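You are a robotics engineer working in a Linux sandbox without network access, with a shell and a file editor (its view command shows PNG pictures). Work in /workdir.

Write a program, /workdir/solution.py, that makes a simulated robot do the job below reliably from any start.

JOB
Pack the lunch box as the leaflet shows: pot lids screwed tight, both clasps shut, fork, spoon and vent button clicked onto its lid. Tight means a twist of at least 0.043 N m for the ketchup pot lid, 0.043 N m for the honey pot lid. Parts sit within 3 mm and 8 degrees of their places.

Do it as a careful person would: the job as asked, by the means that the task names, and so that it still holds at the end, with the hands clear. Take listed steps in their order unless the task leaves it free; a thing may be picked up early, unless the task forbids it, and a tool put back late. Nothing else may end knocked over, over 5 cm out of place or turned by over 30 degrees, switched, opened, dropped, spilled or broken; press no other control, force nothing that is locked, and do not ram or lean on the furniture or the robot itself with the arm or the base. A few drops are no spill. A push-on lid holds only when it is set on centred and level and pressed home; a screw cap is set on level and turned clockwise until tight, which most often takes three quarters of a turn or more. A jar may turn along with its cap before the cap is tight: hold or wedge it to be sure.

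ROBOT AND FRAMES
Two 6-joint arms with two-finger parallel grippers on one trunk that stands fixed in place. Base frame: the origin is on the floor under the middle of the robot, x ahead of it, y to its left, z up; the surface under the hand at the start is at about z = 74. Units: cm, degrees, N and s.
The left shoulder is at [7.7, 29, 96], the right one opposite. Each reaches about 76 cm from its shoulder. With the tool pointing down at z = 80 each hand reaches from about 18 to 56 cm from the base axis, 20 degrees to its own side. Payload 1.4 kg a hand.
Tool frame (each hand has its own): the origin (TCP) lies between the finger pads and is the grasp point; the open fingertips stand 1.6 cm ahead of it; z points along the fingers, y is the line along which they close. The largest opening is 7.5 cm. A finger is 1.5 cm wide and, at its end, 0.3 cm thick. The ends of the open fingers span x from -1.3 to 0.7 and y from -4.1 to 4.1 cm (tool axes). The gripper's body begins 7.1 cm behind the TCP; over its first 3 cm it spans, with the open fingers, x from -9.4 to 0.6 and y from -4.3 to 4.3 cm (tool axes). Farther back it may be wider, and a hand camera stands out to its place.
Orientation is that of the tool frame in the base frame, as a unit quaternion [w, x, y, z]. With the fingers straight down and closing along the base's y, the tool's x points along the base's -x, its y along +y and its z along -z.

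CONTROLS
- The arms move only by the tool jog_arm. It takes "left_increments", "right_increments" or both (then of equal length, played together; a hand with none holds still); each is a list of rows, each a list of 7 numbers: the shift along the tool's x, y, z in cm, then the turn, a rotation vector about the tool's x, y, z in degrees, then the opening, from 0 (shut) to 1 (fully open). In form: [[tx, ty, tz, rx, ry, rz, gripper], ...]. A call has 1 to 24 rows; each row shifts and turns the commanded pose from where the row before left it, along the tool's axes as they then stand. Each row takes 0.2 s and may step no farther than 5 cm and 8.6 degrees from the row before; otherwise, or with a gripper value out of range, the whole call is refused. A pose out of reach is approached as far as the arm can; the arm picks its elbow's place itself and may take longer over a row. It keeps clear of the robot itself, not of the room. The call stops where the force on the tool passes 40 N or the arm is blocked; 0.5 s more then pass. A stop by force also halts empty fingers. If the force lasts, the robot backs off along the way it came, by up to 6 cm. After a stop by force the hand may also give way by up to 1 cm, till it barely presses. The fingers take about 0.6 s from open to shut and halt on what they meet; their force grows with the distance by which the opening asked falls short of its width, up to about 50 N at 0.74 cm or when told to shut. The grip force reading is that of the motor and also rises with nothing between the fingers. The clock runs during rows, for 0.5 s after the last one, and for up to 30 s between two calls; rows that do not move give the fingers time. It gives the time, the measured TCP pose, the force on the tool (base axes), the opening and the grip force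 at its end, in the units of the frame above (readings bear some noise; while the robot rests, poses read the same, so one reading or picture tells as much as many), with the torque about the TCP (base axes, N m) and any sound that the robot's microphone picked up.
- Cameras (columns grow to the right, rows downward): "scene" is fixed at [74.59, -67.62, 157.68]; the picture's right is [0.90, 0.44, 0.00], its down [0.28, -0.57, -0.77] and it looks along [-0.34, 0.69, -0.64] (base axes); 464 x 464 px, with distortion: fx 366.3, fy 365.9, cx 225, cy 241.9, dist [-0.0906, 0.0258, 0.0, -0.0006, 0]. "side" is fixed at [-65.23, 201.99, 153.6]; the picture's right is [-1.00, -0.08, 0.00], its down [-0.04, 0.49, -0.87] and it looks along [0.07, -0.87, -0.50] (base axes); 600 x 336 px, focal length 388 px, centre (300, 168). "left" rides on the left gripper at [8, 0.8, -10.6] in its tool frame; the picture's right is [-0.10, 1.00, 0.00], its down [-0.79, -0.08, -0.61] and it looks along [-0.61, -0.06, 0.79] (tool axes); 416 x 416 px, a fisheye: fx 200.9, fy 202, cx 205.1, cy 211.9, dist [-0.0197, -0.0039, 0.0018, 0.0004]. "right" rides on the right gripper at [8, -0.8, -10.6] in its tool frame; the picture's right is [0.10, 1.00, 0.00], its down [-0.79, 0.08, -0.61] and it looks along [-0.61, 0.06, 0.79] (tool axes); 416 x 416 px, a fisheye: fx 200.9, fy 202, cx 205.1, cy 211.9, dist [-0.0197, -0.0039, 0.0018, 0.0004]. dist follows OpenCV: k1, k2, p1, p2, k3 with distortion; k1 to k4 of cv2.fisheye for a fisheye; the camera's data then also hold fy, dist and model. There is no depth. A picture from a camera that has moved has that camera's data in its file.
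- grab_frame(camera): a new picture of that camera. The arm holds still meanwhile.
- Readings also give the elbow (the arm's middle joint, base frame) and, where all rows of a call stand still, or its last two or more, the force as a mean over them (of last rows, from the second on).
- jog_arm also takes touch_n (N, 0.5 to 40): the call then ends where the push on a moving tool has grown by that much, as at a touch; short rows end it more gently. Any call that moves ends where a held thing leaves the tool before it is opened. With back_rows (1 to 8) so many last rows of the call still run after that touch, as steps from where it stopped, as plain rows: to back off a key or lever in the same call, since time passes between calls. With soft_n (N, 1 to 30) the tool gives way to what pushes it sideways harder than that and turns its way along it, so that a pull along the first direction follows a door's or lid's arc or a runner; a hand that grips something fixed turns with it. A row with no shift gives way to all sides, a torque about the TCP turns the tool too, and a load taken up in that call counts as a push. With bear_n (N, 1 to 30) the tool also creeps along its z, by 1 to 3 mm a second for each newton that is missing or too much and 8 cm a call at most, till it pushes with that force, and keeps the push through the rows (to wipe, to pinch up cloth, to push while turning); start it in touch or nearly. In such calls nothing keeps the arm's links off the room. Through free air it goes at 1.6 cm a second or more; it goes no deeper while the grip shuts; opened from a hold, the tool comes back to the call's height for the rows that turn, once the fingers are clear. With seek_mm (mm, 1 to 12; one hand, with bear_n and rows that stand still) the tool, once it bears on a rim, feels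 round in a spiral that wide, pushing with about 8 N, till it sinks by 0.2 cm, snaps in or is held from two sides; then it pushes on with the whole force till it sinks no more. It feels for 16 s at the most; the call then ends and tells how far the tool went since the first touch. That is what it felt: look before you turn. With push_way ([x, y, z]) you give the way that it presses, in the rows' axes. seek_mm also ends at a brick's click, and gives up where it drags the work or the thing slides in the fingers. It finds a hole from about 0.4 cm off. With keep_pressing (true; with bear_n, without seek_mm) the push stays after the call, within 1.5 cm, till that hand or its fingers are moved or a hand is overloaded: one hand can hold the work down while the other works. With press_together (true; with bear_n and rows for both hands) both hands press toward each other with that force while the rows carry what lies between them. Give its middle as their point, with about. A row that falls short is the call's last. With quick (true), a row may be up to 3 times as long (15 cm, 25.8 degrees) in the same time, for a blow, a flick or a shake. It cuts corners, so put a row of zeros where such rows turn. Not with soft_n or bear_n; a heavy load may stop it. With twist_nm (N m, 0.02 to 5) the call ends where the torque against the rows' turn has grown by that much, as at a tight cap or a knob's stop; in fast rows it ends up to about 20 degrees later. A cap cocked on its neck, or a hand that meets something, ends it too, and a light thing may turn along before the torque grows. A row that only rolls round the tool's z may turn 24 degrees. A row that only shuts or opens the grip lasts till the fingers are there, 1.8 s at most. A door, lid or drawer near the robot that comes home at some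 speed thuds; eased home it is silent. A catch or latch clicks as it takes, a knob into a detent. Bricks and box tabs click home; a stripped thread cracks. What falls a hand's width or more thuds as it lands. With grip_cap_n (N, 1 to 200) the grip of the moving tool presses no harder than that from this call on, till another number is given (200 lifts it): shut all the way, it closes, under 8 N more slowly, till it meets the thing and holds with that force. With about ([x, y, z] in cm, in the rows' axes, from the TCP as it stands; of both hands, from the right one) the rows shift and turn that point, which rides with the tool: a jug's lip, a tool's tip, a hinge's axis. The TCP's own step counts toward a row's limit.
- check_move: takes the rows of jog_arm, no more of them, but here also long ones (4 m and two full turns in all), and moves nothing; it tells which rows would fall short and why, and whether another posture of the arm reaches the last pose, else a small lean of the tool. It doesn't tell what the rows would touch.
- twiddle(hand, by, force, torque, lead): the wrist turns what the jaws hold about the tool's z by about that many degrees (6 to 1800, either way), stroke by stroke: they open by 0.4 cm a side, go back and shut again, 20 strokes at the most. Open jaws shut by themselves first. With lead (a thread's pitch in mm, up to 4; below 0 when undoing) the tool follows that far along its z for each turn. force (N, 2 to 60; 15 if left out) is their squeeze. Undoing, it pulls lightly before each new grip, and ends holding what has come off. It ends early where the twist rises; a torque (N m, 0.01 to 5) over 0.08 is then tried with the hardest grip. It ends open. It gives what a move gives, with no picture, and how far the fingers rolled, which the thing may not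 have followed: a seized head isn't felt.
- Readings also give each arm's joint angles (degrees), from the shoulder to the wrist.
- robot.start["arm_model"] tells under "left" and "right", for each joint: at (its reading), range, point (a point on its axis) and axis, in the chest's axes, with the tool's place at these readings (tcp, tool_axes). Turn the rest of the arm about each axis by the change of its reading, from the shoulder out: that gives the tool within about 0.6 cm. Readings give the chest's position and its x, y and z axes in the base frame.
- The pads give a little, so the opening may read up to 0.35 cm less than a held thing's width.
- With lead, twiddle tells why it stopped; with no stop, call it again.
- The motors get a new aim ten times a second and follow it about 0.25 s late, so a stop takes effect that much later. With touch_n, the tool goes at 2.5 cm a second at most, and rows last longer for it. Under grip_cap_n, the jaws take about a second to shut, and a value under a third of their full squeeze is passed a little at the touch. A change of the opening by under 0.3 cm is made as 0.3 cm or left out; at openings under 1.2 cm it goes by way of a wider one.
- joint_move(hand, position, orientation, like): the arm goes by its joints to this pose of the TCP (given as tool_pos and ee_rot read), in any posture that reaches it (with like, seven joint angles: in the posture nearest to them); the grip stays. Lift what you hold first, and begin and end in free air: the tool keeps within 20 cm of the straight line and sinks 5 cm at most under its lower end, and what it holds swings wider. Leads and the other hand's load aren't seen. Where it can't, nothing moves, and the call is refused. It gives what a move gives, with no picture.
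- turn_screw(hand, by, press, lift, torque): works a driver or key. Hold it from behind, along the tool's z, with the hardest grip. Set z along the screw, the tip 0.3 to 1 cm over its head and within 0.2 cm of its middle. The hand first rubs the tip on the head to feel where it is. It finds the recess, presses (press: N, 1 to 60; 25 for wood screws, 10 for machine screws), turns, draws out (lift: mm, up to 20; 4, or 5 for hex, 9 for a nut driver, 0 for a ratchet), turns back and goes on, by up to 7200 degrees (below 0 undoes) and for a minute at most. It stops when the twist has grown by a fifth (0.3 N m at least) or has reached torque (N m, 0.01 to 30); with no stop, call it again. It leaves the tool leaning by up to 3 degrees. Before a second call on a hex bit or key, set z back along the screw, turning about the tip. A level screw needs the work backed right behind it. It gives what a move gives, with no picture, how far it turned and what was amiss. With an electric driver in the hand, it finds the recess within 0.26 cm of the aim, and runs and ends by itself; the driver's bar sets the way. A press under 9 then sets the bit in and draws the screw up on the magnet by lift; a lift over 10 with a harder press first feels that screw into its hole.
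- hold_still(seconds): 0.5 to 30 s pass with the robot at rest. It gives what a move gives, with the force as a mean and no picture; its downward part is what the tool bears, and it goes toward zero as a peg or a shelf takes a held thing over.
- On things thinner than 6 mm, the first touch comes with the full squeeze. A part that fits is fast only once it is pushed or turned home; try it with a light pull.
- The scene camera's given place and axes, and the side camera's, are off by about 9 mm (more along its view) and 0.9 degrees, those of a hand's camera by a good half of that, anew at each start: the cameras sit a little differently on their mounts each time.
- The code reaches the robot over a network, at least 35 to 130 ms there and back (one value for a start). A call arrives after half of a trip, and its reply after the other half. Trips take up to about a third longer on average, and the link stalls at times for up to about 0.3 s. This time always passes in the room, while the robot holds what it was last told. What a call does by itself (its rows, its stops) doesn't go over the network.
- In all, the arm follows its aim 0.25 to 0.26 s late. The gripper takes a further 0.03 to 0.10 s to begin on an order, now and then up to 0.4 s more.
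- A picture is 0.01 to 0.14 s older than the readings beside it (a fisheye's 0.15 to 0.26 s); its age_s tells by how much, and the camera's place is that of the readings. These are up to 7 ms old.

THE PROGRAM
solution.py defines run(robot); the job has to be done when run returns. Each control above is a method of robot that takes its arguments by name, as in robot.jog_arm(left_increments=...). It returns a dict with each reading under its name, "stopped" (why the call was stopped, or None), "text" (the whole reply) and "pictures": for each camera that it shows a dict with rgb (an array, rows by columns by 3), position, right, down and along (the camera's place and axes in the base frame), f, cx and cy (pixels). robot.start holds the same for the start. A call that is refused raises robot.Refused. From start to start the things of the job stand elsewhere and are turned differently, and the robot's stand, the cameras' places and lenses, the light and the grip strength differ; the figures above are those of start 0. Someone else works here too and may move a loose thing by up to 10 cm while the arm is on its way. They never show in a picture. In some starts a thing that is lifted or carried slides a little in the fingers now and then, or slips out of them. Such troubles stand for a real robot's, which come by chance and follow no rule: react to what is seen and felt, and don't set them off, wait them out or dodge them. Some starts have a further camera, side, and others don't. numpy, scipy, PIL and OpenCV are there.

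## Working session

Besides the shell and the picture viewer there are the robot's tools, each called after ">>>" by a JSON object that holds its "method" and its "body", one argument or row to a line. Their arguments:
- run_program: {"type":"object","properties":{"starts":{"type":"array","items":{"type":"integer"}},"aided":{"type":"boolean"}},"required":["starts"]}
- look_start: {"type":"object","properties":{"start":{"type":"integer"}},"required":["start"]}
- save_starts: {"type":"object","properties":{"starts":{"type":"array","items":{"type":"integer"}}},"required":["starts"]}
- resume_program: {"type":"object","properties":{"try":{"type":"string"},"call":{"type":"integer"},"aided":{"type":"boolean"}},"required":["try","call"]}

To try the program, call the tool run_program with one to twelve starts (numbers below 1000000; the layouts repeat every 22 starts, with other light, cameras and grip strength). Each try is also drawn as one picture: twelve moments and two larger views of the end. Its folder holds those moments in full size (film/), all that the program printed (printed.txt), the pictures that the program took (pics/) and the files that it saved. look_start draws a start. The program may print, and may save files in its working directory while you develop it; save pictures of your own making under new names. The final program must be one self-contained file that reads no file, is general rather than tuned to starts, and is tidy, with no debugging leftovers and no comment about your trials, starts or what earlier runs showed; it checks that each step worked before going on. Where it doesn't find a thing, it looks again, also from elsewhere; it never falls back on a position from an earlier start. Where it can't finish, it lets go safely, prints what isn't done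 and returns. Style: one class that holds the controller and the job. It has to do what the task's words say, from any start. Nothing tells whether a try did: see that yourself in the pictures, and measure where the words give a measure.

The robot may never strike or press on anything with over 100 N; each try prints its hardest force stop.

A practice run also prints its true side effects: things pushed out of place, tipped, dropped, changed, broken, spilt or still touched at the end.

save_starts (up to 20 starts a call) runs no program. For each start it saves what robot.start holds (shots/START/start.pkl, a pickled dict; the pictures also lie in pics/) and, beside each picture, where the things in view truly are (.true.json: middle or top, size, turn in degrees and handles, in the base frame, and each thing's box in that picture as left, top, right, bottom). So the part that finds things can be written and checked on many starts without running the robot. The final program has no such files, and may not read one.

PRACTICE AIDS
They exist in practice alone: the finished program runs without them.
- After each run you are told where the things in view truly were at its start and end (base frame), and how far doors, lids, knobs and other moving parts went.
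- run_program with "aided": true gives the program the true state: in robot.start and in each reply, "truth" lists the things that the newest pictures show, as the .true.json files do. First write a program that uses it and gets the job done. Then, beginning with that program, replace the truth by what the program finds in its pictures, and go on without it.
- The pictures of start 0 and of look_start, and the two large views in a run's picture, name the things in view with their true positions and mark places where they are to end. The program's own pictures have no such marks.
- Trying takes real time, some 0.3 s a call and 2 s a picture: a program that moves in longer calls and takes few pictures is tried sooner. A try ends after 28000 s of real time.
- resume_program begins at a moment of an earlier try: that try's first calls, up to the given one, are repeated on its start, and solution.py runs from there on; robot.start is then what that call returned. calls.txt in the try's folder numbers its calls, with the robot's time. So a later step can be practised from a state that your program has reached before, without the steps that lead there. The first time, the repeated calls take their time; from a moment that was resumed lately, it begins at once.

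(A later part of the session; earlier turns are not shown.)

```bash
cd /workdir && cat src/e_see.py src/f_views.py src/g_survey.py src/h_find.py
```

```text
    # ------------------------------------------------------------ seeing

    def look(self, arm):
        picture = self.robot.grab_frame(camera=arm.hand)["pictures"][arm.hand]
        view = make_view(picture, np.eye(4), arm.gains)
        view.held = arm.held and (arm.held.name, arm.held.in_hand)
        view.arm, view.q, view.way, view.width = arm, arm.q.copy(), arm.way.copy(), arm.width
        return self.placed(view)

    def placed(self, view):
        """Gives a view its camera's pose, by the present calibration."""
        view.tool = true_tool(view.arm.hand, view.q, view.way, self.errors(view.arm))
        view.T = view.tool @ view.arm.mount
        view.blockers = own_body(view)
        if view.held:
            view.blockers += [(body, view.tool @ view.held[1]) for body in KINDS[view.held[0]].bodies]
        return view

    def fit_mount(self, arm, views):
        """Finds how the camera sits on the hand from where it sees the fingers."""
        built = nominal_mount(arm.hand)
        lever = shifted_origin(-built[:3, 3])
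        sights = [(Record(**{**vars(view), "T": built, "blockers": []}), gripper(round(view.width, 1)))
                  for view in views]
        found = fit(sights, np.eye(4), lever @ np.diag(MOUNT_SPREAD ** 2) @ lever.T, (16, 10, 6, 4, 3, 2, 2))
        arm.mount = inv(found.T) @ built
        return found

    def box_doubt(self, view):
        """How the unknowns shift the box in a view, and how far off it may therefore be seen."""
        lever = shifted_origin(self.box.T[:3, 3] - view.tool[:3, 3])
        slope = np.zeros((6, len(self.doubt)))
        slope[:, view.arm.slots] = -lever @ error_slopes(view.arm.hand, view.q, view.way)
        slope[:, -6:] = np.eye(6)
        return slope, slope @ self.doubt @ slope.T + lever @ np.diag(POSE_NOISE ** 2) @ lever.T

    def learn(self, view, found):
        """Lets a fit of the box improve both the arm's calibration and the box's pose."""
        slope, spread = self.box_doubt(view)
        gain = self.doubt @ slope.T @ np.linalg.inv(spread)
        step = gain @ gap(found.T, self.box.T)
        self.doubt -= gain @ (spread - found.cov) @ gain.T
        self.state += step[:-6]
        self.box.T = nudged(self.box.T, step[-6:])
    def over(self, arm, point, turn=0.0, pitch=0.0):
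        """Tool axes above a point, turned and pitched from the way the arm reaches out to it."""
        return tool_axes(np.degrees(np.arctan2(point[1] - 30 * SIDE[arm.hand], point[0] - 6)) + turn, pitch)

    def within_reach(self, arm, T, elbow=26):
        """T, drawn back toward the shoulder as far as the arm needs."""
        inward = unit(np.r_[(6, 30 * SIDE[arm.hand]) - T[:2, 3], 0])
        for back in np.arange(0, 40, 1.0):
            q = self.joints(arm, moved(T, back * inward), 2)
            if q is not None and q[2] > elbow:
                return moved(T, back * inward)
        raise RuntimeError("a place is out of reach")

    def vantage(self, arm, point, distance, turn=0.0, pitch=10.0):
        """A tool pose from which the camera sees the point clear of the fingers."""
        axes = self.over(arm, point, turn, pitch)
        return self.within_reach(arm, pose(point - axes @ (CAMERA_AT + distance * unit(Z - 0.25 * X)), axes), 45)

    def home(self, arm):
        return pose((25, 38 * SIDE[arm.hand], 99), tool_axes(0, 0))

    def retire(self, arm):
        if not arm.home:
            self.travel(arm, self.home(arm))
            arm.home = True

    def use(self, arm):
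        """Clears the table of the other arm."""
        self.retire(self.arms[arm is self.arms[0]])
        arm.home = False
    # ------------------------------------------------------------ the first survey

    def balance(self, arm, views):
        """Takes the camera's colour cast out of its pictures, and finds its mount."""
        mean = np.mean([view.picture["rgb"][view.valid].mean(0) for view in views], 0)
        arm.gains = np.array([0.98, 1.0, 0.885]) * mean[1] / mean
        for view in views:
            view.gains = np.float32(arm.gains)
        self.fit_mount(arm, views)
        for view in views:
            self.placed(view)

    def spot_box(self, views):
        """The box's rough pose, up to a half turn; None if it does not show."""
        teal = mapper(views, MAT + 3)(lambda view: tint(view, "teal")) > 0.5
        patch = largest_patch(cv2.morphologyEx(np.uint8(teal), cv2.MORPH_OPEN, np.ones((9, 9))))
        return pose((*patch[0], MAT), patch[1] * Z) if patch and patch[2] > 18 and patch[3] > 10 else None

    def loosen_box(self, shift=3.0, turn=6.0):
        """Forgets exactly where the box stands."""
        self.doubt[-6:] = self.doubt[:, -6:] = 0
        self.doubt[-6:, -6:] = np.diag([shift, shift, 0.02, 0.05, 0.05, turn]) ** 2

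    def sight_box(self, view):
        """Fits the box in a view and learns from it; gives its pose as seen from there, or None."""
        spread = self.box_doubt(self.placed(view))[1]
        view.blockers += [(body, self.where(lid)) for lid in self.named("box lid") for body in [LID_PLATE]
                          if lid.packed is not None and not self.lid_on]
        sights, start = [(view, self.box_bodies() + self.lid_on)], self.box.T
        unsure = np.sqrt(np.diag(spread)[:2])
        if norm(unsure) > 1.5:
            shares = np.linspace(-1, 1, 3 if unsure.max() < 7 else 7)
            trials = [fit(sights, moved(start, (i * unsure[0], j * unsure[1], 0)), spread, (24, 16, 10, 6, 3), start)
                      for i in shares for j in shares]
            start = max(trials, key=lambda found: found.support * found.count).T
        reaches = (16, 12, 8, 6, 4, 3, 2, 2) if norm(unsure) > 0.5 else (5, 3, 2, 2)
        found = fit(sights, start, spread, reaches, self.box.T)
        view.support = found.support, found.count
        far = norm(unsure) > 1.5 or norm(gap(found.T, self.box.T)[:2]) > 1
        if found.support < (0.6 if far else 0.44) or found.count < 40:
            hidden = norm(unsure) < 0.5 and found.length <= 140
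            return self.box.T if hidden else None
        from_tool = inv(view.tool) @ found.T
        self.learn(view, found)
        return self.placed(view).tool @ from_tool

    def box_bodies(self):
        return [BOX_SHELL] + BOX_LUGS + clasp(1, self.clasps[1]) + clasp(-1, self.clasps[-1])

    def calibrate(self, views):
        """Learns the arms' errors from views of the box, the nearest first."""
        views = sorted(views, key=lambda view: norm(view.T[:3, 3] - self.box.T[:3, 3]))
        self.state = np.r_[ERRORS_MEAN.ravel(), ERRORS_MEAN.ravel()]
        for shift in (4.0, 1.0):
            self.doubt = np.diag(np.r_[ERRORS_SPREAD.ravel(), ERRORS_SPREAD.ravel(), np.ones(6)] ** 2)
            self.loosen_box(shift)
            missed = [view for view in views if self.sight_box(view) is None]
            missed = [view for view in missed if self.sight_box(view) is None]
        for view in views:
            self.placed(view)
        return len(missed) < len(views) / 3

    def box_moved(self, views):
        """Whether some view shows the box elsewhere than the others; the more surveys it takes, the more leniently."""
        fits = [fit([(self.placed(view), self.box_bodies())], self.box.T, self.box_doubt(view)[1], (5, 3, 2, 2)) for view in views]
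        self.note("agree", *["%d/%d" % (found.support * 100, found.length) for found in fits])
        return any(found.length > 60 and found.support < 0.6 - 0.13 * self.surveys for found in fits)

    def overview(self, arm):
        """Pictures of the table from high over the arm's side of it."""
        side, views = SIDE[arm.hand], []
        for x, y, turn, pitch in ((34, 40, -10, 0), (51, 43, -15, 14), (54, 28, 0, 18), (47, 10, 0, 14), (35, 10, 10, 0)):
            place = (x, y * side, 97)
            self.glide(arm, self.within_reach(arm, pose(place, self.over(arm, place, turn * side, pitch)), 45))
            views.append(self.look(arm))
        return views

    def circle_box(self, arm):
        """Pictures of the box from postures as different as may be."""
        views = []
        for distance, turn, pitch in ((25, -45, 20), (21, 10, 24), (28, 60, 8), (23, -5, 2)):
            T = self.vantage(arm, self.box.T[:3, 3] + 3 * Z, distance, turn * SIDE[arm.hand], pitch)
            self.glide(arm, self.within_reach(arm, moved(T, max(86 - T[2, 3], 0) * Z), 45))
            views.append(self.look(arm))
        return views

    def sweep_mat(self, arm):
        """Pictures of the arm's half of the mat from nearer by, from other places each time."""
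        views, side = [], SIDE[arm.hand]
        shift = (0, 5, -5)[self.sweeps // 2 % 3]
        self.sweeps += 1
        for along, ahead in ((37, 9), (21, 9), (5, 9), (5, -9), (21, -9), (37, -9)):
            point = self.mat[:3, 3] + rot((heading(self.mat) - 90) * Z) @ (ahead, side * (along + shift), 1)
            T = self.vantage(arm, point, 22, 4 * shift * side, 4 + 0.7 * max(point[0] - 38, 0))
            T = moved(T, (max(ROBOT_FRONT + 6 - T[0, 3], 0), 0, max(87 - T[2, 3], 0)))
            self.glide(arm, self.within_reach(arm, T, 45))
            views.append(self.look(arm))
        self.glide(arm, self.home(arm))
        return views

    def survey(self):
        """Calibrates both arms and finds the mat, the box and the parts."""
        self.send(*[self.route(arm, [self.home(arm)], 4.5) for arm in self.arms])
        wide, near, spots = [], [], []
        self.surveys += 1
        for arm in self.arms[::-1]:
            views = self.overview(arm)
            self.balance(arm, views)
            wide += views
            self.box.T = self.spot_box(views)
            if self.box.T is None:
                raise LookupError("the box is not to be seen")
            spots.append(self.box.T[:3, 3])
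            near += self.circle_box(arm)
            self.glide(arm, self.home(arm))
        self.box.T = pose(np.mean(spots, 0), self.box.T[:3, :3])
        if not self.calibrate(wide + near) or self.box_moved(wide + near):
            raise LookupError("the pictures of the box do not agree")
        self.find_mat(wide + near)
        if self.ring_end(wide + near) < 0:
            self.box.T = self.box.T @ pose(turn=180 * Z)
        near = self.sweep_mat(self.arms[0]) + self.sweep_mat(self.arms[1])
        if self.box_moved(near):
            raise LookupError("the box has been moved")
        parts = [thing(step.name, None) for step in STEPS]
        missing = self.search(parts, wide + near)
        if missing:
            raise LookupError("not to be seen: " + ", ".join(part.name for part in missing))
        first, second = (part.T for part in parts if part.name == "divider")
        self.parts = parts + [thing("rack", pose((*(first + second)[:2, 3] / 2, MAT), heading(first) * Z))]

    def look_again(self):
        """Finds the box and the loose parts anew, after something has moved."""
        views = []
        for arm in self.arms:
            views += self.overview(arm) + self.sweep_mat(arm)
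        nearest = sorted(views, key=lambda view: norm(view.T[:3, 3] - self.box.T[:3, 3]))[:4]
        spot = self.spot_box(views) if self.sight_box(nearest[0]) is None else None
        if spot is not None:
            self.box.T = pose(spot[:3, 3], (heading(self.box.T) + wrapped(heading(spot) - heading(self.box.T), 180)) * Z)
            self.loosen_box()
        for view in nearest:
            self.seen_box(view)
        for part in self.search([part for part in self.loose() if part.name != "rack"], views):
            self.note("missing", part.name, part.T[:3, 3])
            local = inv(self.box.T) @ part.T
            if part.step and beside("box", local[:3, 3]) < 0:
                part.packed = pose((*local[:2, 3], part.step.place[2, 3]), heading(local) * Z)

    def named(self, name):
        return [part for part in self.parts if part.name == name]

    def loose(self):
        return [part for part in self.parts if part.packed is None]
    # ------------------------------------------------------------ finding the parts

    def find_mat(self, views):
        def beige(view):
            red, green, blue = channels(view)
            warmth = (red - blue) / (green + 1)
            return np.where((np.abs(warmth - 0.08) < 0.24) & (red > 0.85 * green), ramp(warmth, 0.0, 0.15), 0.5)
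        self.mat = next(candidates("mat", mapper(views, MAT)(beige), np.arange(78, 102, 0.5)), None)
        if self.mat is None:
            raise LookupError("the mat is not to be seen")

    def off_mat(self, points):
        return beside("mat", carry(inv(self.mat), points))

    def ring_end(self, views):
        """Above zero if the rings lie toward the box's x, below zero if they lie the other way."""
        angles = np.radians(np.arange(0, 360, 10))
        circle = np.c_[np.cos(angles), np.sin(angles), 0 * angles]
        total = 0.0
        for view in views:
            eye = view.T[:3, 3]
            walls = [(body, self.box.T) for body in BOX_WALLS] + view.blockers
            for end in (1, -1):
                rings = carry(self.box.T, [np.concatenate([circle * radius + (7.8 * end, side, 0.6) for side in (3.6, -3.6)])
                                           for radius in np.arange(1.7, 2.9, 0.1)])
                pixels = project(view, rings)
                free = np.min([entry(body, T, eye, unit(rings[6] - eye)) for body, T in walls], 0) > norm(rings[6] - eye)
                shade = np.log(sample(channels(view)[1], pixels) + 5)
                ridge = np.minimum(np.abs(np.diff(shade, 2, 0)).sum(0), 0.6)[free & in_picture(view, pixels[6])]
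                total += end * ridge.mean() if len(ridge) > 20 else 0
        return total

    def rests(self, name, T):
        """The poses in which a part may lie at T, flat or leaning on the mat's edge, and how unsure each is."""
        level = pose((*T[:2, 3], 0), heading(T) * Z)
        if name == "divider":
            return [(moved(level, (MAT + 0.5) * Z), np.array([1, 1, 0.15, 0.5, 0.5, 8]))]
        points, planes = carry(level, sole(name)), []
        outside = self.off_mat(points)
        rows = np.c_[np.ones(len(points)), (points - level[:3, 3])[:, :2]]
        for edge in (0, 0.8, -0.8):
            ground = np.where(outside < edge, MAT, TABLE)
            plane = ground[0] * X if np.ptp(ground) == 0 else linprog(X, -rows, -ground, bounds=(None, None)).x
            if all(norm((plane - other) * (1, 8, 8)) > 0.5 for other in planes):
                planes.append(plane)
        return [(pose((*T[:2, 3], z), rot(np.degrees([dy, -dx, 0])) @ level[:3, :3]),
                 np.array([1, 1, 0.2, 5, 5, 8] if np.hypot(dx, dy) > 0.01 else [1, 1, 0.1, 0.5, 0.5, 8]))
                for z, dx, dy in planes if np.hypot(dx, dy) < 0.7] or [(moved(level, MAT * Z), np.array([1, 1, 0.4, 5, 5, 8]))]

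    def fit_lying(self, name, T, views, reaches):
        """Fits a part that lies near T, in whichever way of resting suits the pictures best."""
        sights = [(view, KINDS[name].bodies) for view in views]
        prior, spread = self.rests(name, T)[0]
        T = fit(sights, T, spread + (0, 0, 0.1, 0, 0, 0), reaches, prior).T
        found = max((fit(sights, prior, spread, (5, 3, 2, 2), bloom=BLOOM) for prior, spread in self.rests(name, T)), key=rating)
        found.T[2, 3] += max(TABLE - carry(found.T, sole(name))[:, 2].min(), 0)
        return found

    def showing(self, views, point, count):
        """The nearest views in which nothing known hides the point."""
        def shows(view):
            way = point - view.T[:3, 3]
            return in_picture(view, project(view, point[None]))[0] and all(
                entry(body, T, view.T[:3, 3], unit(way)[None])[0] > norm(way) for body, T in view.blockers)
        return sorted(filter(shows, views), key=lambda view: norm(point - view.T[:3, 3]))[:count]

    def examine(self, name, T, views):
        """Fits a kind near T in several views, and rates how much it looks the part."""
        bodies = KINDS[name].bodies
        views = self.showing(views, carry(T, KINDS[name].size[2] * 0.7 * Z), 6)
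        if len(views) < 2:
            return thing(name, T)
        T = self.fit_lying(name, T, views, (10, 7, 5, 3)).T
        ratings = [rating(fit([(view, bodies)], T, (0.12, 0.12, 0.05, 0.5, 0.5, 0.5), (3, 2))) for view in views]
        afloat = max(min(abs(T[2, 3] - prior[2, 3]) for prior, _ in self.rests(name, T)) - 0.2, 0)
        return thing(name, T, np.mean(ratings) / (1 + (afloat / 0.7) ** 2))

    def sightings(self, names, views, known):
        """All that may be a part of one of these names, apart from the known things."""
        level, found = None, []
        for name in sorted(set(names), key=lambda name: KINDS[name].size[2]):
            kind = KINDS[name]
            if level != round(0.7 * kind.size[2]):
                level = round(0.7 * kind.size[2])
                average = mapper(views, MAT + level)
            votes = average(lambda view: tint(view, kind.colour))
            others = [other for other in known if (name, other.name) != ("divider", "rack")]
            places = [T for T in candidates(name, votes, range(0, 180 if kind.period else 1, 5))
                      if self.off_mat(T[:3, 3]) < 16 and not any(overlaps(other, name, T) for other in others)]
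            found += [self.examine(name, self.rests(name, T)[0][0] @ pose(turn=turn * Z), views)
                      for T in places[:12 if kind.colour in ("yellow", "cream", "amber") else 3 + 2 * names.count(name)]
                      for turn in ((0, 180) if kind.period == 360 else (0,))]
        return found

    def search(self, parts, views):
        """Finds the parts outside the box, for choice where they were or near there; gives the missing ones."""
        for view in views:
            self.placed(view).blockers.append((BOX_SHELL, self.box.T))
        known, wanted, found = [self.box] + self.named("rack"), [], []
        for part in parts:
            if part.T is not None:
                found.append(self.examine(part.name, part.T, views))
                if found[-1].rating > 0.6 and norm(gap(found[-1].T, part.T)[:2]) < 2:
                    part.T = found.pop().T
                    known.append(part)
                    continue
            wanted.append(part)
        spots = []
        for seen in sorted(found + self.sightings([part.name for part in wanted], views, known), key=lambda seen: -seen.rating):
            spot = next((spot for spot in spots if overlaps(next(iter(spot.values())), seen.name, seen.T)), None)
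            if spot is None:
                spots.append({seen.name: seen})
            else:
                spot.setdefault(seen.name, seen)

        def likelihood(part, spot):
            seen = spot.get(part.name)
            if seen is None or part.T is None:
                return seen.rating if seen else 0
            return seen.rating * (0.8 - 0.3 * ramp(norm(gap(seen.T, part.T)[:2]), 12, 25))
        ratings = np.reshape([likelihood(part, spot) for part in wanted for spot in spots], (len(wanted), len(spots)))
        ratings[ratings < 0.27] = 0
        matches = {i: k for i, k in zip(*linear_sum_assignment(-ratings)) if ratings[i, k]}
        for i, k in matches.items():
            self.note("found", wanted[i].name, spots[k][wanted[i].name].T[:3, 3], spots[k][wanted[i].name].rating)
            wanted[i].T, wanted[i].refused = spots[k][wanted[i].name].T, []
        return [part for i, part in enumerate(wanted) if i not in matches]
```

```bash
cd /workdir && cat build.py ex/rec.py ex/all.py mkr.sh; cat t_fin.py; cat t_l2.py
```

```text
#!/usr/bin/env python3
import sys,glob
s='\n\n'.join(open(f).read().strip('\n')+'\n' for f in sorted(glob.glob('/workdir/src/[a-d]_*.py')))
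s+=''.join('\n'+open(f).read().strip('\n')+'\n' for f in sorted(glob.glob('/workdir/src/[e-y]_*.py')))
s+='\n\n'+'\n\n'.join(open(f).read() for f in (['/workdir/ex/rec.py']+sys.argv[1:] if sys.argv[1:] else ['/workdir/src/z_run.py']))
open('/workdir/solution.py','w').write(s); compile(s,'solution.py','exec'); print(len(s.splitlines()),'lines')
import pickle,os,time,traceback
np.set_printoptions(precision=2,suppress=True,linewidth=200)
class Rec:
    """records calls for offline use"""
    def __init__(s,robot): s._r=robot; s.start=robot.start; s.Refused=robot.Refused; s.n=0; s.f=open('calls.pkl','wb'); s.truth=robot.start.get('truth'); pickle.dump(('start',{},robot.start),s.f)
    def __getattr__(s,name):
        def call(**k):
            t=time.time(); r=getattr(s._r,name)(**k); s.n+=1; r['wall']=(t,time.time()-t)
            if r.get('truth'): s.truth=r['truth']
            snd=[l for l in r.get('text','').split('\n') if 'sound' in l.lower() or 'click' in l.lower() or 'thud' in l.lower() or 'out of reach' in l]
            if snd or r.get('stopped'): open('log.txt','a').write('#%d !! %s %s\n'%(s.n,snd,(r.get('stopped') or '')[:110]))
            pickle.dump((name,k,{a:b for a,b in r.items() if a!='pictures'}),s.f); s.f.flush(); return r
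        return call
QUIET=[False]
def _fmt(a):
    if isinstance(a,np.ndarray): return '['+' '.join('%.2f'%x if abs(x)<10 else '%.1f'%x for x in a.ravel()).replace(' 0.',' .').replace('-0.','-.')+']'
    return '%.2f'%a if isinstance(a,(float,np.floating)) else str(a)
def note(self,*a,view=None,part=None):
    line='#%d '%self.robot.n+' '.join(map(_fmt,a))
    open('log.txt','a').write(line+'\n')
    if not QUIET[0]: print(line)
    if view is not None:
        pic=dict(view.picture); pic['rgb']=cv2.imencode('.png',pic['rgb'])[1]
        with open('views.pkl','ab') as f: pickle.dump(dict(n=self.robot.n,line=line,pic=pic,T=view.T,tool=view.tool,width=view.width,gains=view.arm.gains,part=part,things=self.things() if self.mat is not None else None,held=view.held),f)
LunchPacker.note=note
def save(p,tag=''):
    pickle.dump({k:v for k,v in vars(p).items() if k not in('robot','found','reply')},open('state_%d.pkl'%p.robot.n,'wb')); open('log.txt','a').write('#%d SAVED %s\n'%(p.robot.n,tag))
    if not QUIET[0]: print('#%d saved'%p.robot.n,tag)
def load(p,run,n):
    vars(p).update(pickle.load(open('/workdir/runs/%s/state_%d.pkl'%(run,n),'rb'))); p.robot.n=n; [vars(p).pop(k,0) for k in ('screw','click')]
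    vars(p.box).setdefault('refused',[])
    p.steps=STEPS[len(STEPS)-len(p.steps):]
    for k in p.parts:
        vars(k).setdefault('refused',[]); vars(k).setdefault('fault',0 if k.packed is not None else np.inf); vars(k).setdefault('puts',0)
        if getattr(k,'step',None): k.step=next(s for s in STEPS if s.name==k.step.name and np.allclose(s.place,k.step.place,atol=.8))
def true_local(p,name):
    """pose of a thing in the box frame, by the truth"""
    name={'purple cup':'purple','pink cup':'pink','box lid':'box lid'}.get(name,name); tr=p.robot.truth or []; b=[t for t in tr if t['name']=='lunch box']
    if not b: return 'no truth'
    B=pose(np.subtract(b[0]['centre'],(0,0,2.8)),b[0]['yaw']*Z)
    return [np.r_[carry(inv(B),t['centre'])[:2],t['foot_top_z'][0]-B[2,3],wrapped(t['yaw']-b[0]['yaw']),t['tilt']] for t in tr if name in t['name'] and ('lid' in name or 'lid' not in t['name']) and norm(carry(inv(B),t['centre'])[:2])<13]
def where(e): return ' < '.join('%s:%d'%(x.name,x.lineno) for x in traceback.extract_tb(e.__traceback__)[::-1][:5])
def guarded(f):
    def run(robot):
        robot=Rec(robot); p=LunchPacker(robot); t=time.time()
        try: f(p)
        except Exception as e:
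            tb=traceback.extract_tb(e.__traceback__); open('log.txt','a').write('#%d EXC %r %s\n'%(robot.n,e,' < '.join('%s:%d'%(x.name,x.lineno) for x in tb[::-1][:6]))); print('EXC',repr(e)[:100])
        import resource; open('log.txt','a').write('wall %.0f cpu %.0f mem %d\n'%(time.time()-t,time.process_time(),resource.getrusage(0).ru_maxrss/1e3))
    return run
@guarded
def run(p):
    QUIET[0]=True; p.run()
#!/bin/bash
# mkr.sh RUN N : build a resume program
sed "s/RUN/$1/; s/NN/$2/" ex/r.py > /tmp/r.py; ./build.py /tmp/r.py
"""t_fin.py RUNNOS: last known true place of every part in the box frame; flags > 0.22"""
from t_d1 import *
import re
for no in sys.argv[1:]:
  if not no.isdigit(): continue
  for d in sorted(glob.glob('runs/%03d_*'%int(no)),key=lambda d:int(d.split('start')[1])):
    C=loadcalls(d); last={}
    for i,(n,k,r) in enumerate(C):
        tr=r.get('truth') or []; b=[t for t in tr if t['name']=='lunch box']
        if not b: continue
        B=pose(np.subtract(b[0]['centre'],(0,0,2.8)),b[0]['yaw']*Z); now={}
        for t in tr:
            if 'centre' in t and 'yaw' in t: now.setdefault(TN.get(t['name'],t['name']),[]).append((i,carry(inv(B),t['centre']),wrapped(t['yaw']-b[0]['yaw']),t.get('tilt',0)))
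            if len(v)>=len(last.get(k,[])[:2]): last[k]=v
    o=[]
    for s in STEPS:
        c=last.get(s.name); mid=s.place[:3,3]+KINDS[s.name].size[2]/2*Z
        if not c or (s.way=='click' and c[0][0]<len(C)-25): o.append(s.name[:5]+'?'); continue
        i,p,yaw,tilt=min(c,key=lambda v:norm(v[1]-mid)); e=p-mid; per=KINDS[s.name].period
        ya=wrapped(yaw-(0 if s.place[0,0]<.5 else 0),per) if per else 0
        if norm(e[:2])>.22 or abs(e[2])>.22 or abs(ya)>4 or (tilt>3 and s.name!='tomato'): o.append('%s %s %d/%d'%(s.name,e.round(2),ya,tilt))
    L=open(d+'/log.txt').read()
    try: P=open(d+'/printed.txt').read().strip().split('\n')[-1][:50]
    except: P=''
    print(d[5:],'n',len(C),'t %d'%C[-1][2].get('clock',0),'trbl',L.count('TROUBLE'),'|',P,'|',' ; '.join(o[:6]).replace('0.','.'))
"""t_l2.py RUNNOS name: at 'put': believed error, true before and after release and rise (box frame), tool x heading"""
from t_d1 import *
import re,collections
vec=lambda s:np.array([float(x) for x in s.split()])
name=sys.argv[1]; P=[s.place[:3,3] for s in STEPS if s.name==name][0]; A=[]
for no in sys.argv[2:]:
  for d in sorted(glob.glob('runs/%03d_*'%int(no))):
    C=loadcalls(d); cur=None
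    for l in open(d+'/log.txt'):
        m=re.match(r'#(\d+) PLAN (.*) (left|right) \S+ (\S+)',l)
        if m: cur=m[2]; pit=m[3][0]+m[4][:2]; h=m[3]
        m=re.match(r'#(\d+) put \[(.*?)\]',l)
        if m and cur==name:
            n=int(m[1]); a=vec(m[2])
            t=[sorted(tlocal(C[min(k,len(C)-1)][2].get('truth',[]),cur),key=lambda t:norm(t[:2]-P[:2])-t[2]*(norm(t[:2]-P[:2])<2))[:1] for k in (n,n+1,n+3)]
            if not all(t): continue
            r=C[n][2]; w,*xyz=r[h+'_ee_rot']; R=Rotation.from_quat([*xyz,w]).as_matrix(); by=[t['yaw'] for t in r['truth'] if t['name']=='lunch box'][0]
            tx=rot(-by*Z)@R[:,0]; tx=tx[:2]/norm(tx[:2]); M=np.array([tx,[-tx[1],tx[0]]])
            A.append(np.r_[M@(t[0][0][:2]-P[:2]-a[:2]),M@(t[1][0][:2]-t[0][0][:2]),M@(t[2][0][:2]-t[1][0][:2])])
            print((d[5:].replace('_start','_')+' '+pit+' bel %s true %s z%.1f rel %s end %s tx %s'%(a[:3],(t[0][0][:2]-P[:2]).round(2),t[0][0][2],(t[1][0][:2]-P[:2]).round(2),(t[2][0][:2]-P[:2]).round(2),tx.round(1))).replace('0.','.'))
A=np.array(A); print('tool axes: true-believed, release shift, rise shift',np.median(A,0),A.std(0))
```

```bash
cd /workdir && cat src/b_vision.py
```

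```text
# ---------------------------------------------------------------- solids


def solid(points, colour=None, alike=None):
    """A convex solid: its planes, and its edges with the faces at their sides.

    Solids that are `alike` in colour do not show against each other.
    """
    points = np.asarray(points, float)
    hull = ConvexHull(points)
    faces = np.repeat(np.arange(len(hull.simplices)), 3)
    others = hull.neighbors.ravel()
    ends = np.stack([np.roll(hull.simplices, k, 1).ravel() for k in (1, 2)], 1)
    bent = np.sum(hull.equations[faces, :3] * hull.equations[others, :3], 1) < 1 - 1e-7
    keep = bent & (faces < others)
    middle = (points.min(0) + points.max(0)) / 2
    return Record(points=points[hull.vertices], ends=points[ends[keep]], colour=colour, alike=alike or colour,
                  sides=hull.equations[np.stack([faces[keep], others[keep]], 1)],
                  planes=np.unique(hull.equations.round(4), axis=0),
                  middle=middle, radius=norm(points - middle).max())


def slab(size, at=(0, 0, 0), corner=0.0, edge=0.0):
    """Points of a block about `at`, with rounded upright corners and rounded rims."""
    half, out = np.array(size) / 2, []
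    corner = max(corner, edge)
    for a in np.radians([0, 45, 90] if edge else [0]):
        inset, z = edge * (1 - np.cos(a)), half[2] - edge * (1 - np.sin(a))
        for b in np.radians(np.linspace(0, 90, 5 if corner > 0.3 else 3) if corner else [0]):
            p = half[:2] - corner + (corner - inset) * np.array([np.cos(b), np.sin(b)])
            out += [(i * p[0], j * p[1], k * z) for i in (-1, 1) for j in (-1, 1) for k in (-1, 1)]
    return np.array(out) + at


def lathe(profile, at=(0, 0, 0), stretch=1.0, count=32):
    """Points of a round body from (radius, height) pairs; stretch makes it oval along x."""
    a = np.arange(count) * 2 * np.pi / count
    grow = 2 / (1 + np.cos(np.pi / count))
    return np.concatenate([np.c_[r * grow * stretch * np.cos(a), r * grow * np.sin(a), z + 0 * a]
                           for r, z in profile]) + at


def entry(body, T, origin, directions):
    """How far along each ray the solid at pose T begins; infinite where it is missed."""
    start = T[:3, :3].T @ (origin - T[:3, 3])
    rays = directions @ T[:3, :3]
    out = np.full(len(rays), np.inf)
    to_middle = body.middle - start
    along = rays @ to_middle
    near = (to_middle @ to_middle - along ** 2 < body.radius ** 2) & (along > -body.radius)
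    if near.any():
        slope = rays[near] @ body.planes[:, :3].T
        t = -(body.planes[:, :3] @ start + body.planes[:, 3]) / np.where(slope == 0, 1e-12, slope)
        first = np.where(slope < 0, t, -np.inf).max(1)
        last = np.where(slope >= 0, t, np.inf).min(1)
        out[near] = np.where((first < last) & (last > 0), first, np.inf)
    return out


# ---------------------------------------------------------------- pictures

# Hue, its leeway, and the saturations between which a pixel begins to count.
COLOURS = {"teal": (183, 17, 0.16, 0.36), "green": (122, 32, 0.12, 0.28),
           "blue": (217, 14, 0.18, 0.36), "purple": (268, 24, 0.16, 0.32),
           "pink": (341, 15, 0.2, 0.38), "red": (4, 12, 0.28, 0.5),
           "orange": (21, 9, 0.38, 0.55), "amber": (41, 14, 0.42, 0.62),
           "yellow": (47, 17, 0.26, 0.44), "cream": (50, 13, 0.18, 0.32)}
BLOOM = 0.4
MIX = np.float32([[0.09, 0.5, -0.169], [0.176, -0.419, -0.331], [0.034, -0.081, 0.5]])  # lightness, redness, blueness


def make_view(picture, T, gains):
    """A fisheye picture, taken from camera pose T, with the gains that take out its colour cast."""
    rows, columns = np.indices(picture["rgb"].shape[:2])
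    centre = np.array([picture["cx"], picture["cy"]], float)
    return Record(T=T, f=np.array([picture["f"], picture["fy"]], float), centre=centre,
                  dist=np.array(picture["dist"], float), picture=picture, gains=np.float32(gains), tints={}, blockers=[],
                  valid=np.hypot(columns - centre[0], rows - centre[1]) < 1.07 * picture["f"])


def smoothed(view):
    return cv2.GaussianBlur(view.picture["rgb"] * view.gains, (0, 0), 0.7)


def channels(view):
    return cv2.split(smoothed(view))


def stretch(view, angle):
    k, a2 = view.dist, angle ** 2
    return 1 + a2 * (k[0] + a2 * (k[1] + a2 * (k[2] + a2 * k[3])))


def project(view, points):
    local = (points - view.T[:3, 3]) @ view.T[:3, :3]
    off = np.maximum(norm(local[..., :2]), 1e-9)
    angle = np.arctan2(off, local[..., 2])
    return local[..., :2] * (angle * stretch(view, angle) / off)[..., None] * view.f + view.centre


def sight(view, pixels):
    """Unit directions, in base axes, that the pixels look along."""
    flat = (np.asarray(pixels, float) - view.centre) / view.f
    angle = bent = np.maximum(norm(flat), 1e-9)
    for _ in range(4):
        angle = bent / stretch(view, angle)
    local = np.concatenate([flat * (np.sin(angle) / bent)[..., None], np.cos(angle)[..., None]], -1)
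    return local @ view.T[:3, :3].T


def at_height(view, pixels, z):
    way = sight(view, pixels)
    return view.T[:3, 3] + way * ((z - view.T[2, 3]) / np.minimum(way[..., 2], -1e-3))[..., None]


def sample(image, pixels):
    grid = np.ascontiguousarray(pixels, np.float32).reshape(len(pixels), -1, 2)
    out = cv2.remap(image, grid, None, cv2.INTER_LINEAR, borderMode=cv2.BORDER_REPLICATE)
    return out.reshape(pixels.shape[:-1] + image.shape[2:])


def in_picture(view, pixels):
    size = np.array(view.valid.shape[::-1])
    index = np.clip(np.rint(pixels), 0, size - 1).astype(int)
    return view.valid[index[..., 1], index[..., 0]] & ((pixels > 2) & (pixels < size - 3)).all(-1)


def ramp(x, low, high):
    return np.clip((x - low) / (high - low), 0, 1)


def tint(view, colour):
    """How well each pixel has this colour, from 0 to 1."""
    if colour not in view.tints:
        hue, saturation, value = cv2.split(cv2.cvtColor(smoothed(view) / 255, cv2.COLOR_RGB2HSV))
        if colour == "dark":
            match = (1 - ramp(value, 0.2, 0.5)) * (1 - ramp(saturation * value, 0.08, 0.2))
        elif colour == "white":
            around = cv2.medianBlur(np.uint8(np.clip(value[::4, ::4], 0, 1) * 255), 25) / np.float32(255)
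            around = cv2.resize(around, value.shape[::-1])
            match = ramp(value / (around + 0.02), 1.0, 1.3) * (1 - ramp(saturation, 0.22, 0.36))
        else:
            middle, leeway, low, high = COLOURS[colour]
            match = (1 - ramp(np.abs(wrapped(hue - middle)), 0.8 * leeway, 1.5 * leeway)) \
                * ramp(saturation, low, high) * ramp(saturation * value, 0.03, 0.07)
            if colour in ("yellow", "cream"):  # pale tops burn out
                match = np.minimum(match + ramp(value, 0.88, 0.96) * ramp(tint(view, "white"), 0.15, 0.5), 1)
        view.tints[colour] = np.uint8(match * 255)
    return view.tints[colour] / np.float32(255)


# ---------------------------------------------------------------- maps of the table

MAP_CORNER, MAP_CELL, MAP_SHAPE = np.array([14.0, -66.0]), 0.25, (272, 512)


def cell_places(cells):
    return MAP_CORNER + MAP_CELL * np.asarray(cells, float)


def unhidden(view):
    """1 where a pixel shows the room, 0 where it shows a known thing in the way."""
    pixels = np.indices(np.array(view.valid.shape) // 4)[::-1].reshape(2, -1).T * 4 + 1.5
    rays = sight(view, pixels)
    hit = np.min([entry(body, T, view.T[:3, 3], rays) for body, T in view.blockers], 0) < np.inf
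    hit = cv2.dilate(np.uint8(hit.reshape(len(view.valid) // 4, -1)), np.ones((3, 3)))
    return np.float32(view.valid & (cv2.resize(hit, view.valid.shape[::-1]) == 0))


def mapper(views, z):
    """Gives a function that averages one image of each view over the level plane at z."""
    plane = np.dstack([cell_places(np.indices(MAP_SHAPE).transpose(1, 2, 0)), np.full(MAP_SHAPE, z)])
    layers = []
    for view in views:
        pixels, ray = np.float32(project(view, plane)), plane - view.T[:3, 3]
        layers.append((pixels, np.float32(sample(unhidden(view), pixels) * in_picture(view, pixels)
                                          * (ray[..., 2] / norm(ray) ** 2 * 30) ** 2)))
    total = sum(weight for _, weight in layers) + 0.01
    return lambda image: sum(sample(image(view), pixels) * weight for view, (pixels, weight) in zip(views, layers)) / total


def largest_patch(mask):
    """Middle, heading, length and breadth of the rectangle around a map's largest patch."""
    count, labels, stats, _ = cv2.connectedComponentsWithStats(np.uint8(mask))
    if count < 2:
        return None
    cells = np.argwhere(labels == 1 + np.argmax(stats[1:, cv2.CC_STAT_AREA]))
    middle, size, angle = cv2.minAreaRect(np.float32(cell_places(cells)))
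    return np.array(middle), angle + 90 * (size[1] > size[0]), max(size), min(size)


# ---------------------------------------------------------------- fitting outlines


def outline(view, bodies, T, spacing=2.5, margin=2.0):
    """Points on the bodies' outline that nothing hides, with their pixels and outward normals.

    A body without a colour gives no outline and only hides the others.
    """
    eye = view.T[:3, 3]
    local_eye = T[:3, :3].T @ (eye - T[:3, 3])
    points, outward, owner = [], [], []
    for index, body in enumerate(bodies):
        facing = body.sides[..., :3] @ local_eye + body.sides[..., 3] > 0
        shown = facing[:, 0] != facing[:, 1]
        if not body.colour or not shown.any():
            continue
        ends = body.ends[shown]
        a, b = unit(ends[:, 0] - local_eye), unit(ends[:, 1] - local_eye)
        normal = unit(np.cross(a, b))
        normal *= np.sign(np.sum(normal * body.sides[shown, :, :3].sum(1), 1))[:, None]
        length = np.r_[0, np.cumsum(norm(a - b))] * view.f[0]
        steps = np.arange(spacing / 2, length[-1], spacing)
        edge = np.searchsorted(length, steps) - 1
        part = (steps - length[edge]) / (length[edge + 1] - length[edge])
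        points.append(ends[edge, 0] + part[:, None] * (ends[edge, 1] - ends[edge, 0]))
        outward.append(normal[edge])
        owner.append(np.full(len(edge), index))
    if not points:
        return None
    points, owner = carry(T, np.concatenate(points)), np.concatenate(owner)
    outward = np.concatenate(outward) @ T[:3, :3].T
    pixels, distance = project(view, points), norm(points - eye)
    along = project(view, points + 0.01 * np.cross(outward, unit(points - eye))) - pixels
    normals = unit(along[:, ::-1] * (1, -1))
    normals *= np.sign(np.sum(normals * (project(view, points + 0.01 * outward) - pixels), 1))[:, None]
    keep = in_picture(view, pixels + 3 * normals) & in_picture(view, pixels - 3 * normals)
    if keep.sum() < 3:
        return None
    points, pixels, normals, distance, owner = (v[keep] for v in (points, pixels, normals, distance, owner))
    outer, inner = sight(view, pixels + margin * normals), sight(view, pixels - margin * normals)
    colours = np.array([body.colour or "" for body in bodies])[owner]
    alike = np.array([body.alike or "" for body in bodies])[owner]
    keep = np.ones(len(points), bool)
    for index, body in enumerate(bodies if len(bodies) > 1 else ()):
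        reach = entry(body, T, eye, outer)
        hides = (reach < distance - 0.6) | ((alike == body.alike) & (reach < np.inf))
        keep &= ~(hides & (owner != index))
    for body, place in view.blockers:
        reach = entry(body, place, eye, np.r_[outer, inner]).reshape(2, -1)
        keep &= (reach.min(0) > distance - 0.1) & ((alike != body.alike) | (reach[0] == np.inf))
    if keep.sum() < 3:
        return None
    return Record(points=points[keep], pixels=pixels[keep], normals=normals[keep], colours=colours[keep])


def find_edges(view, line, reach):
    """Where, along each normal, the picture shows the outline, and how clearly."""
    fine = reach <= 3
    step = 0.5 if fine else 1.0
    offsets = np.arange(-reach - 3, reach + 3.01, step)
    grid = line.pixels[:, None] + offsets[:, None] * line.normals[:, None]
    match = np.zeros(grid.shape[:2], np.float32)
    for colour in set(line.colours):
        match[line.colours == colour] = sample(tint(view, colour), grid[line.colours == colour])
    pad = int(3 / step)
    total = np.cumsum(np.pad(match, ((0, 0), (1, 0))), 1)
    index = np.arange(pad, len(offsets) - pad)
    drop = (total[:, index] - total[:, index - pad] - total[:, index + pad + 1] + total[:, index + 1]) / pad
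    mix = sample(view.picture["rgb"], grid) * view.gains @ MIX
    change = mix[:, index - 1] + mix[:, index - 2] - mix[:, index + 1] - mix[:, index + 2]
    score = norm(change)
    score[line.colours == "dark"] = -2 * change[line.colours == "dark", :, 0]
    white = line.colours == "white"  # lighter or darker than what is around it, as the light falls
    score[white] = np.hypot(120 * change[white, :, 0] / (mix[white][:, index, 0] + 8), norm(change[white, :, 1:]))
    drop[white] = np.maximum(drop[white], 0.3 if fine else score[white] / 80)
    score = np.maximum(score if fine else drop, 0) * in_picture(view, grid[:, index])
    best = np.argmax(score * (1 - 0.4 * (offsets[index] / reach) ** 2), 1).clip(1, len(index) - 2)
    rows = np.arange(len(best))
    for _ in range(2):
        best = (best + np.argmax([score[rows, best + k] for k in (-1, 0, 1)], 0) - 1).clip(1, len(index) - 2)
    before, peak, after = (score[rows, best + k] for k in (-1, 0, 1))
    shift = np.clip(0.5 * (before - after) / np.minimum(before - 2 * peak + after, -1e-6), -1, 1)
    weight = ramp(peak, 4, 16) * ramp(drop[rows, best], -0.05, 0.3) if fine else ramp(peak, 0.1, 0.6)
    return offsets[index][best] + shift * step, weight * (peak >= np.maximum(before, after))


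def slopes(view, line, T):
    """How far the outline moves outward, in pixels, with each way of nudging pose T."""
    by_shift = np.stack([np.sum((project(view, line.points + 0.01 * axis) - line.pixels) * line.normals, 1)
                         for axis in (X, Y, Z)], 1) / 0.01
    return np.c_[by_shift, np.radians(np.cross(line.points - T[:3, 3], by_shift))]


def fit(sights, T, spread, reaches=(10, 6, 3, 2, 2), prior=None, bloom=0.01):
    """Moves bodies from pose T until their outline lies on the pictures' edges.

    sights are pairs of a view and the bodies; spread is how far the pose may be from the prior
    (six numbers, or a covariance), and bloom how many pixels too large or small the whole may look.
    The result tells the pose and how much of the outline was met.
    """
    prior = T if prior is None else prior
    belief = np.linalg.inv(spread) if np.ndim(spread) == 2 else np.diag(1 / np.square(spread))
    out = Record(T=T, cov=np.linalg.inv(belief), support=0.0, count=0, length=0, miss=np.inf)
    belief = block_diag(belief, 1 / bloom ** 2)
    for reach in reaches:
        lines = [(view, outline(view, bodies, out.T, 2.5 if reach <= 3 else 4.0)) for view, bodies in sights]
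        terms = [(slopes(view, line, out.T), *find_edges(view, line, reach)) for view, line in lines if line]
        if not terms:
            return out
        slope, error, weight = map(np.concatenate, zip(*terms))
        slope, step, off = np.c_[slope, np.ones(len(slope))], np.zeros(7), np.r_[gap(out.T, prior), 0]
        noise = 0.7 if reach <= 3 else 0.4 * reach
        for width in (1.0 * reach, 0.5 * reach, 0.3 * reach, 0.25 * reach):
            trust = weight / (1 + ((error - slope @ step) / max(width, 0.8)) ** 2) ** 2 / noise ** 2
            normal = slope.T @ (slope * trust[:, None]) + belief
            step = np.linalg.solve(normal, slope.T @ (trust * error) - belief @ off)
        left = np.abs(error - slope @ step)
        met = weight * (left < 1.2)
        out = Record(T=nudged(out.T, step[:6]), cov=np.linalg.inv(normal)[:6, :6], support=met.mean(),
                     count=met.sum(), length=len(met), miss=np.sqrt(met @ left ** 2 / max(met.sum(), 1e-6)))
    return out


def rating(found):
    return found.support * (1.2 - 0.6 * min(found.miss, 1))
```

```bash
cd /workdir && cat t_cl.py; cat t_d1.py | head -30; ls runs | sed 's/_start.*//' | uniq -c | tail -20 | tr '\n' ' '; df -h . | tail -1
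```

```text
"""t_cl.py RUN regex: clutch sequences (width/force per call) by cap"""
from dev2 import *
import glob,re
caps=[float(a) for a in sys.argv[2:]]
for d in sorted(glob.glob('runs/%03d_*'%int(sys.argv[1]))):
    C=loadcalls(d); i=1
    while i<len(C):
        n,k,r=C[i]
        if k.get('grip_cap_n') in caps and n=='jog_arm':
            h=[x for x in('left','right') if x+'_increments' in k][0]; j=i
            w0=next(C[m][2][h+'_width'] for m in range(i-1,-1,-1) if h+'_width' in C[m][2])
            seq=[]
            while j<len(C) and C[j][1].get('grip_cap_n')==k['grip_cap_n']: seq.append('%.2f/%.1f'%(C[j][2][h+'_width'],C[j][2][h+'_grasp_force'])); j+=1
            nx=['%.2f/%.1f'%(C[m][2][h+'_width'],C[m][2][h+'_grasp_force']) for m in range(j,min(j+2,len(C))) if h+'_width' in C[m][2]]
            print(d[-7:],i,h[0],'cap',k['grip_cap_n'],'from',w0,' '.join(seq),'|',' '.join(nx)); i=j
        else: i+=1
"""estimate against truth for noted views: t_d1.py RUNNO name word"""
from dev2 import *
def noted(d):
    f=open(d+'/views.pkl','rb'); out=[]
    while True:
        try: out.append(pickle.load(f))
        except EOFError: return out
def tlocal(tr,name):
    b=[t for t in tr if t['name']=='lunch box']
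    if not b: return []
    B=pose(np.subtract(b[0]['centre'],(0,0,2.8)),b[0]['yaw']*Z)
    return [np.r_[carry(inv(B),t['centre']),wrapped(t['yaw']-b[0]['yaw'],180),t['tilt']] for t in tr if TN.get(t['name'],t['name'])==name]
def mk(d):
    pic=dict(d['pic']); pic['rgb']=cv2.imdecode(pic['rgb'],1); v=make_view(pic,d['T'],d['gains']); v.tool=d['tool']; v.width=d['width']; v.blockers=own_body(v)
    if d['held']: v.blockers+=[(b,v.tool@d['held'][1]) for b in KINDS[d['held'][0]].bodies]
    return v
if __name__=='__main__':
  name=sys.argv[2]
  for run in sorted(glob.glob(f'runs/{int(sys.argv[1]):03d}_start*')):
    C=loadcalls(run); k=0
    for d in noted(run):
        if not d['part'] or d['part'][0]!=name or sys.argv[3] not in d['line']: continue
        v=mk(d); B=fit([(v,[BOX_SHELL]+BOX_LUGS+clasp(1,-6.)+clasp(-1,-6.))],d['things'][0][1],(.3,.3,.1,.3,.3,1),(5,3,2,2)).T
        L=inv(B)@d['part'][1]; m=carry(L,KINDS[name].size[2]/2*Z); tl=tlocal(C[d['n']][2].get('truth',[]),name)
        if not tl: continue
        t=min(tl,key=lambda t:norm(t[:3]-m)); cam=carry(inv(B),v.T[:3,3])
        if t[4]<5: print(run[-2:],d['n'],'est',m,'err',m-t[:3],'lean %.1f/%d'%(lean(L),t[4]),'camside',np.sign(cam[1]))
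      1 035       1 036       6 037       6 038       1 039       8 040       1 041       1 042       1 043       1 044       1 045       1 046       1 047       1 048       1 049       8 050       4 051       8 052       8 053       8 054 /dev/vda        252G  6.8G   75G   9% /
```

```bash
cd /workdir && for r in 50 52 53 54; do python3 t_cl.py $r 1 | cut -c1-110 | sed "s/^/$r /; s/cap 1 from//; s/start//"; done
```

```text
50 14 110 r  4.72 2.86/2.6 2.86/1.7 | 2.86/1.9 2.86/1.9
50 14 660 r  4.7 2.83/1.3 2.81/2.1 | 2.81/2.0 2.81/1.3
50 16 427 r  4.76 2.91/2.7 2.90/2.0 | 2.90/1.9 2.90/1.4
50 17 420 r  4.79 2.92/2.0 2.91/1.3 | 2.91/1.3 2.91/1.8
50 18 166 r  4.71 2.92/0.8 2.92/0.0 2.92/0.8 | 2.92/1.0 2.92/0.5
50 18 618 r  4.78 2.98/0.3 2.77/5.2 2.77/4.6 | 2.77/5.5 2.75/4.3
50 19 221 r  4.1 2.58/8.9 2.36/16.7 2.43/5.2 | 2.43/5.2 2.43/4.9
50 19 548 l  4.14 2.70/2.2 2.70/2.2 | 2.70/1.8 2.70/1.9
50 21 406 r  4.21 2.77/2.7 2.77/2.7 | 2.77/2.5 2.77/2.9
52 _0 129 r  4.72 2.87/0.8 2.87/1.1 | 2.87/1.4 0.00/22.1
52 _0 443 l  4.72 2.94/0.9 2.94/0.3 2.94/0.4 | 2.94/0.5 2.94/0.5
52 _1 573 r  4.75 2.96/0.9 2.47/5.0 2.47/5.3 | 2.47/4.9 2.47/5.1
52 _3 437 r  4.77 2.91/1.7 2.89/1.6 | 2.89/1.4 2.89/1.5
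52 _4 140 r  4.56 2.76/4.9 2.79/5.2 | 2.79/5.0 2.79/5.2
52 _4 446 r  4.77 2.91/2.0 2.88/2.0 | 2.88/2.1 2.88/2.0
52 _6 424 r  4.7 2.92/1.5 2.66/5.4 2.66/5.8 | 2.66/6.0 2.66/6.1
52 _7 128 r  4.62 2.78/3.3 2.78/3.4 | 2.78/3.4 2.78/2.8
52 _7 436 r  4.76 2.78/7.2 2.74/3.8 | 2.74/4.7 2.74/4.4
52 _8 412 r  4.72 2.80/9.5 2.64/4.6 2.64/4.9 | 2.64/5.4 2.64/5.5
53 24 438 r  4.8 2.92/1.4 | 2.92/0.9 2.92/1.1
53 31 498 r  4.71 2.93/1.1 | 2.93/0.5 2.93/0.4
53 32 668 r  4.77 2.90/1.4 | 2.90/2.1 2.90/1.7
53 33 494 r  4.71 2.84/2.1 | 2.84/2.8 2.84/2.8
53 34 503 r  4.74 2.87/1.3 | 2.87/1.5 2.87/1.1
53 34 549 l  3.34 2.73/4.4 | 2.73/4.5 2.73/4.9
53 35 126 r  4.79 2.74/4.1 | 2.74/4.2 2.74/3.8
53 35 498 r  4.72 2.84/1.3 | 2.84/1.3 2.84/1.7
53 36 149 r  4.71 2.85/2.6 | 2.85/2.6 2.85/2.6
53 36 418 r  4.76 2.76/4.9 | 2.76/4.7 2.76/5.4
53 37 452 r  4.72 2.86/1.3 | 2.86/1.9 2.86/1.9
54 38 416 r  4.71 2.85/1.3 | 2.85/1.4 2.85/0.9
54 39 442 r  4.71 2.85/2.4 | 2.85/2.4 2.85/2.9
54 40 164 r  4.78 2.90/1.7 | 2.90/1.4 2.90/1.9
54 40 601 r  4.74 2.59/6.2 | 2.59/5.4 2.59/6.2
54 41 167 r  4.76 2.46/4.7 | 2.46/5.2 2.46/5.1
54 41 695 r  4.73 2.58/2.5 | 2.58/2.1 2.58/2.3
54 42 430 r  4.77 2.74/3.8 | 2.74/3.4 2.74/3.2
54 43 421 r  4.19 2.75/3.1 | 2.75/2.9 2.75/3.6
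54 44 127 r  4.69 2.84/2.6 | 2.84/2.0 2.84/2.3
54 44 433 l  4.78 2.87/0.5 | 2.87/0.9 2.87/0.9
54 45 548 r  4.79 2.92/1.1 | 2.92/1.2 2.92/1.1
```

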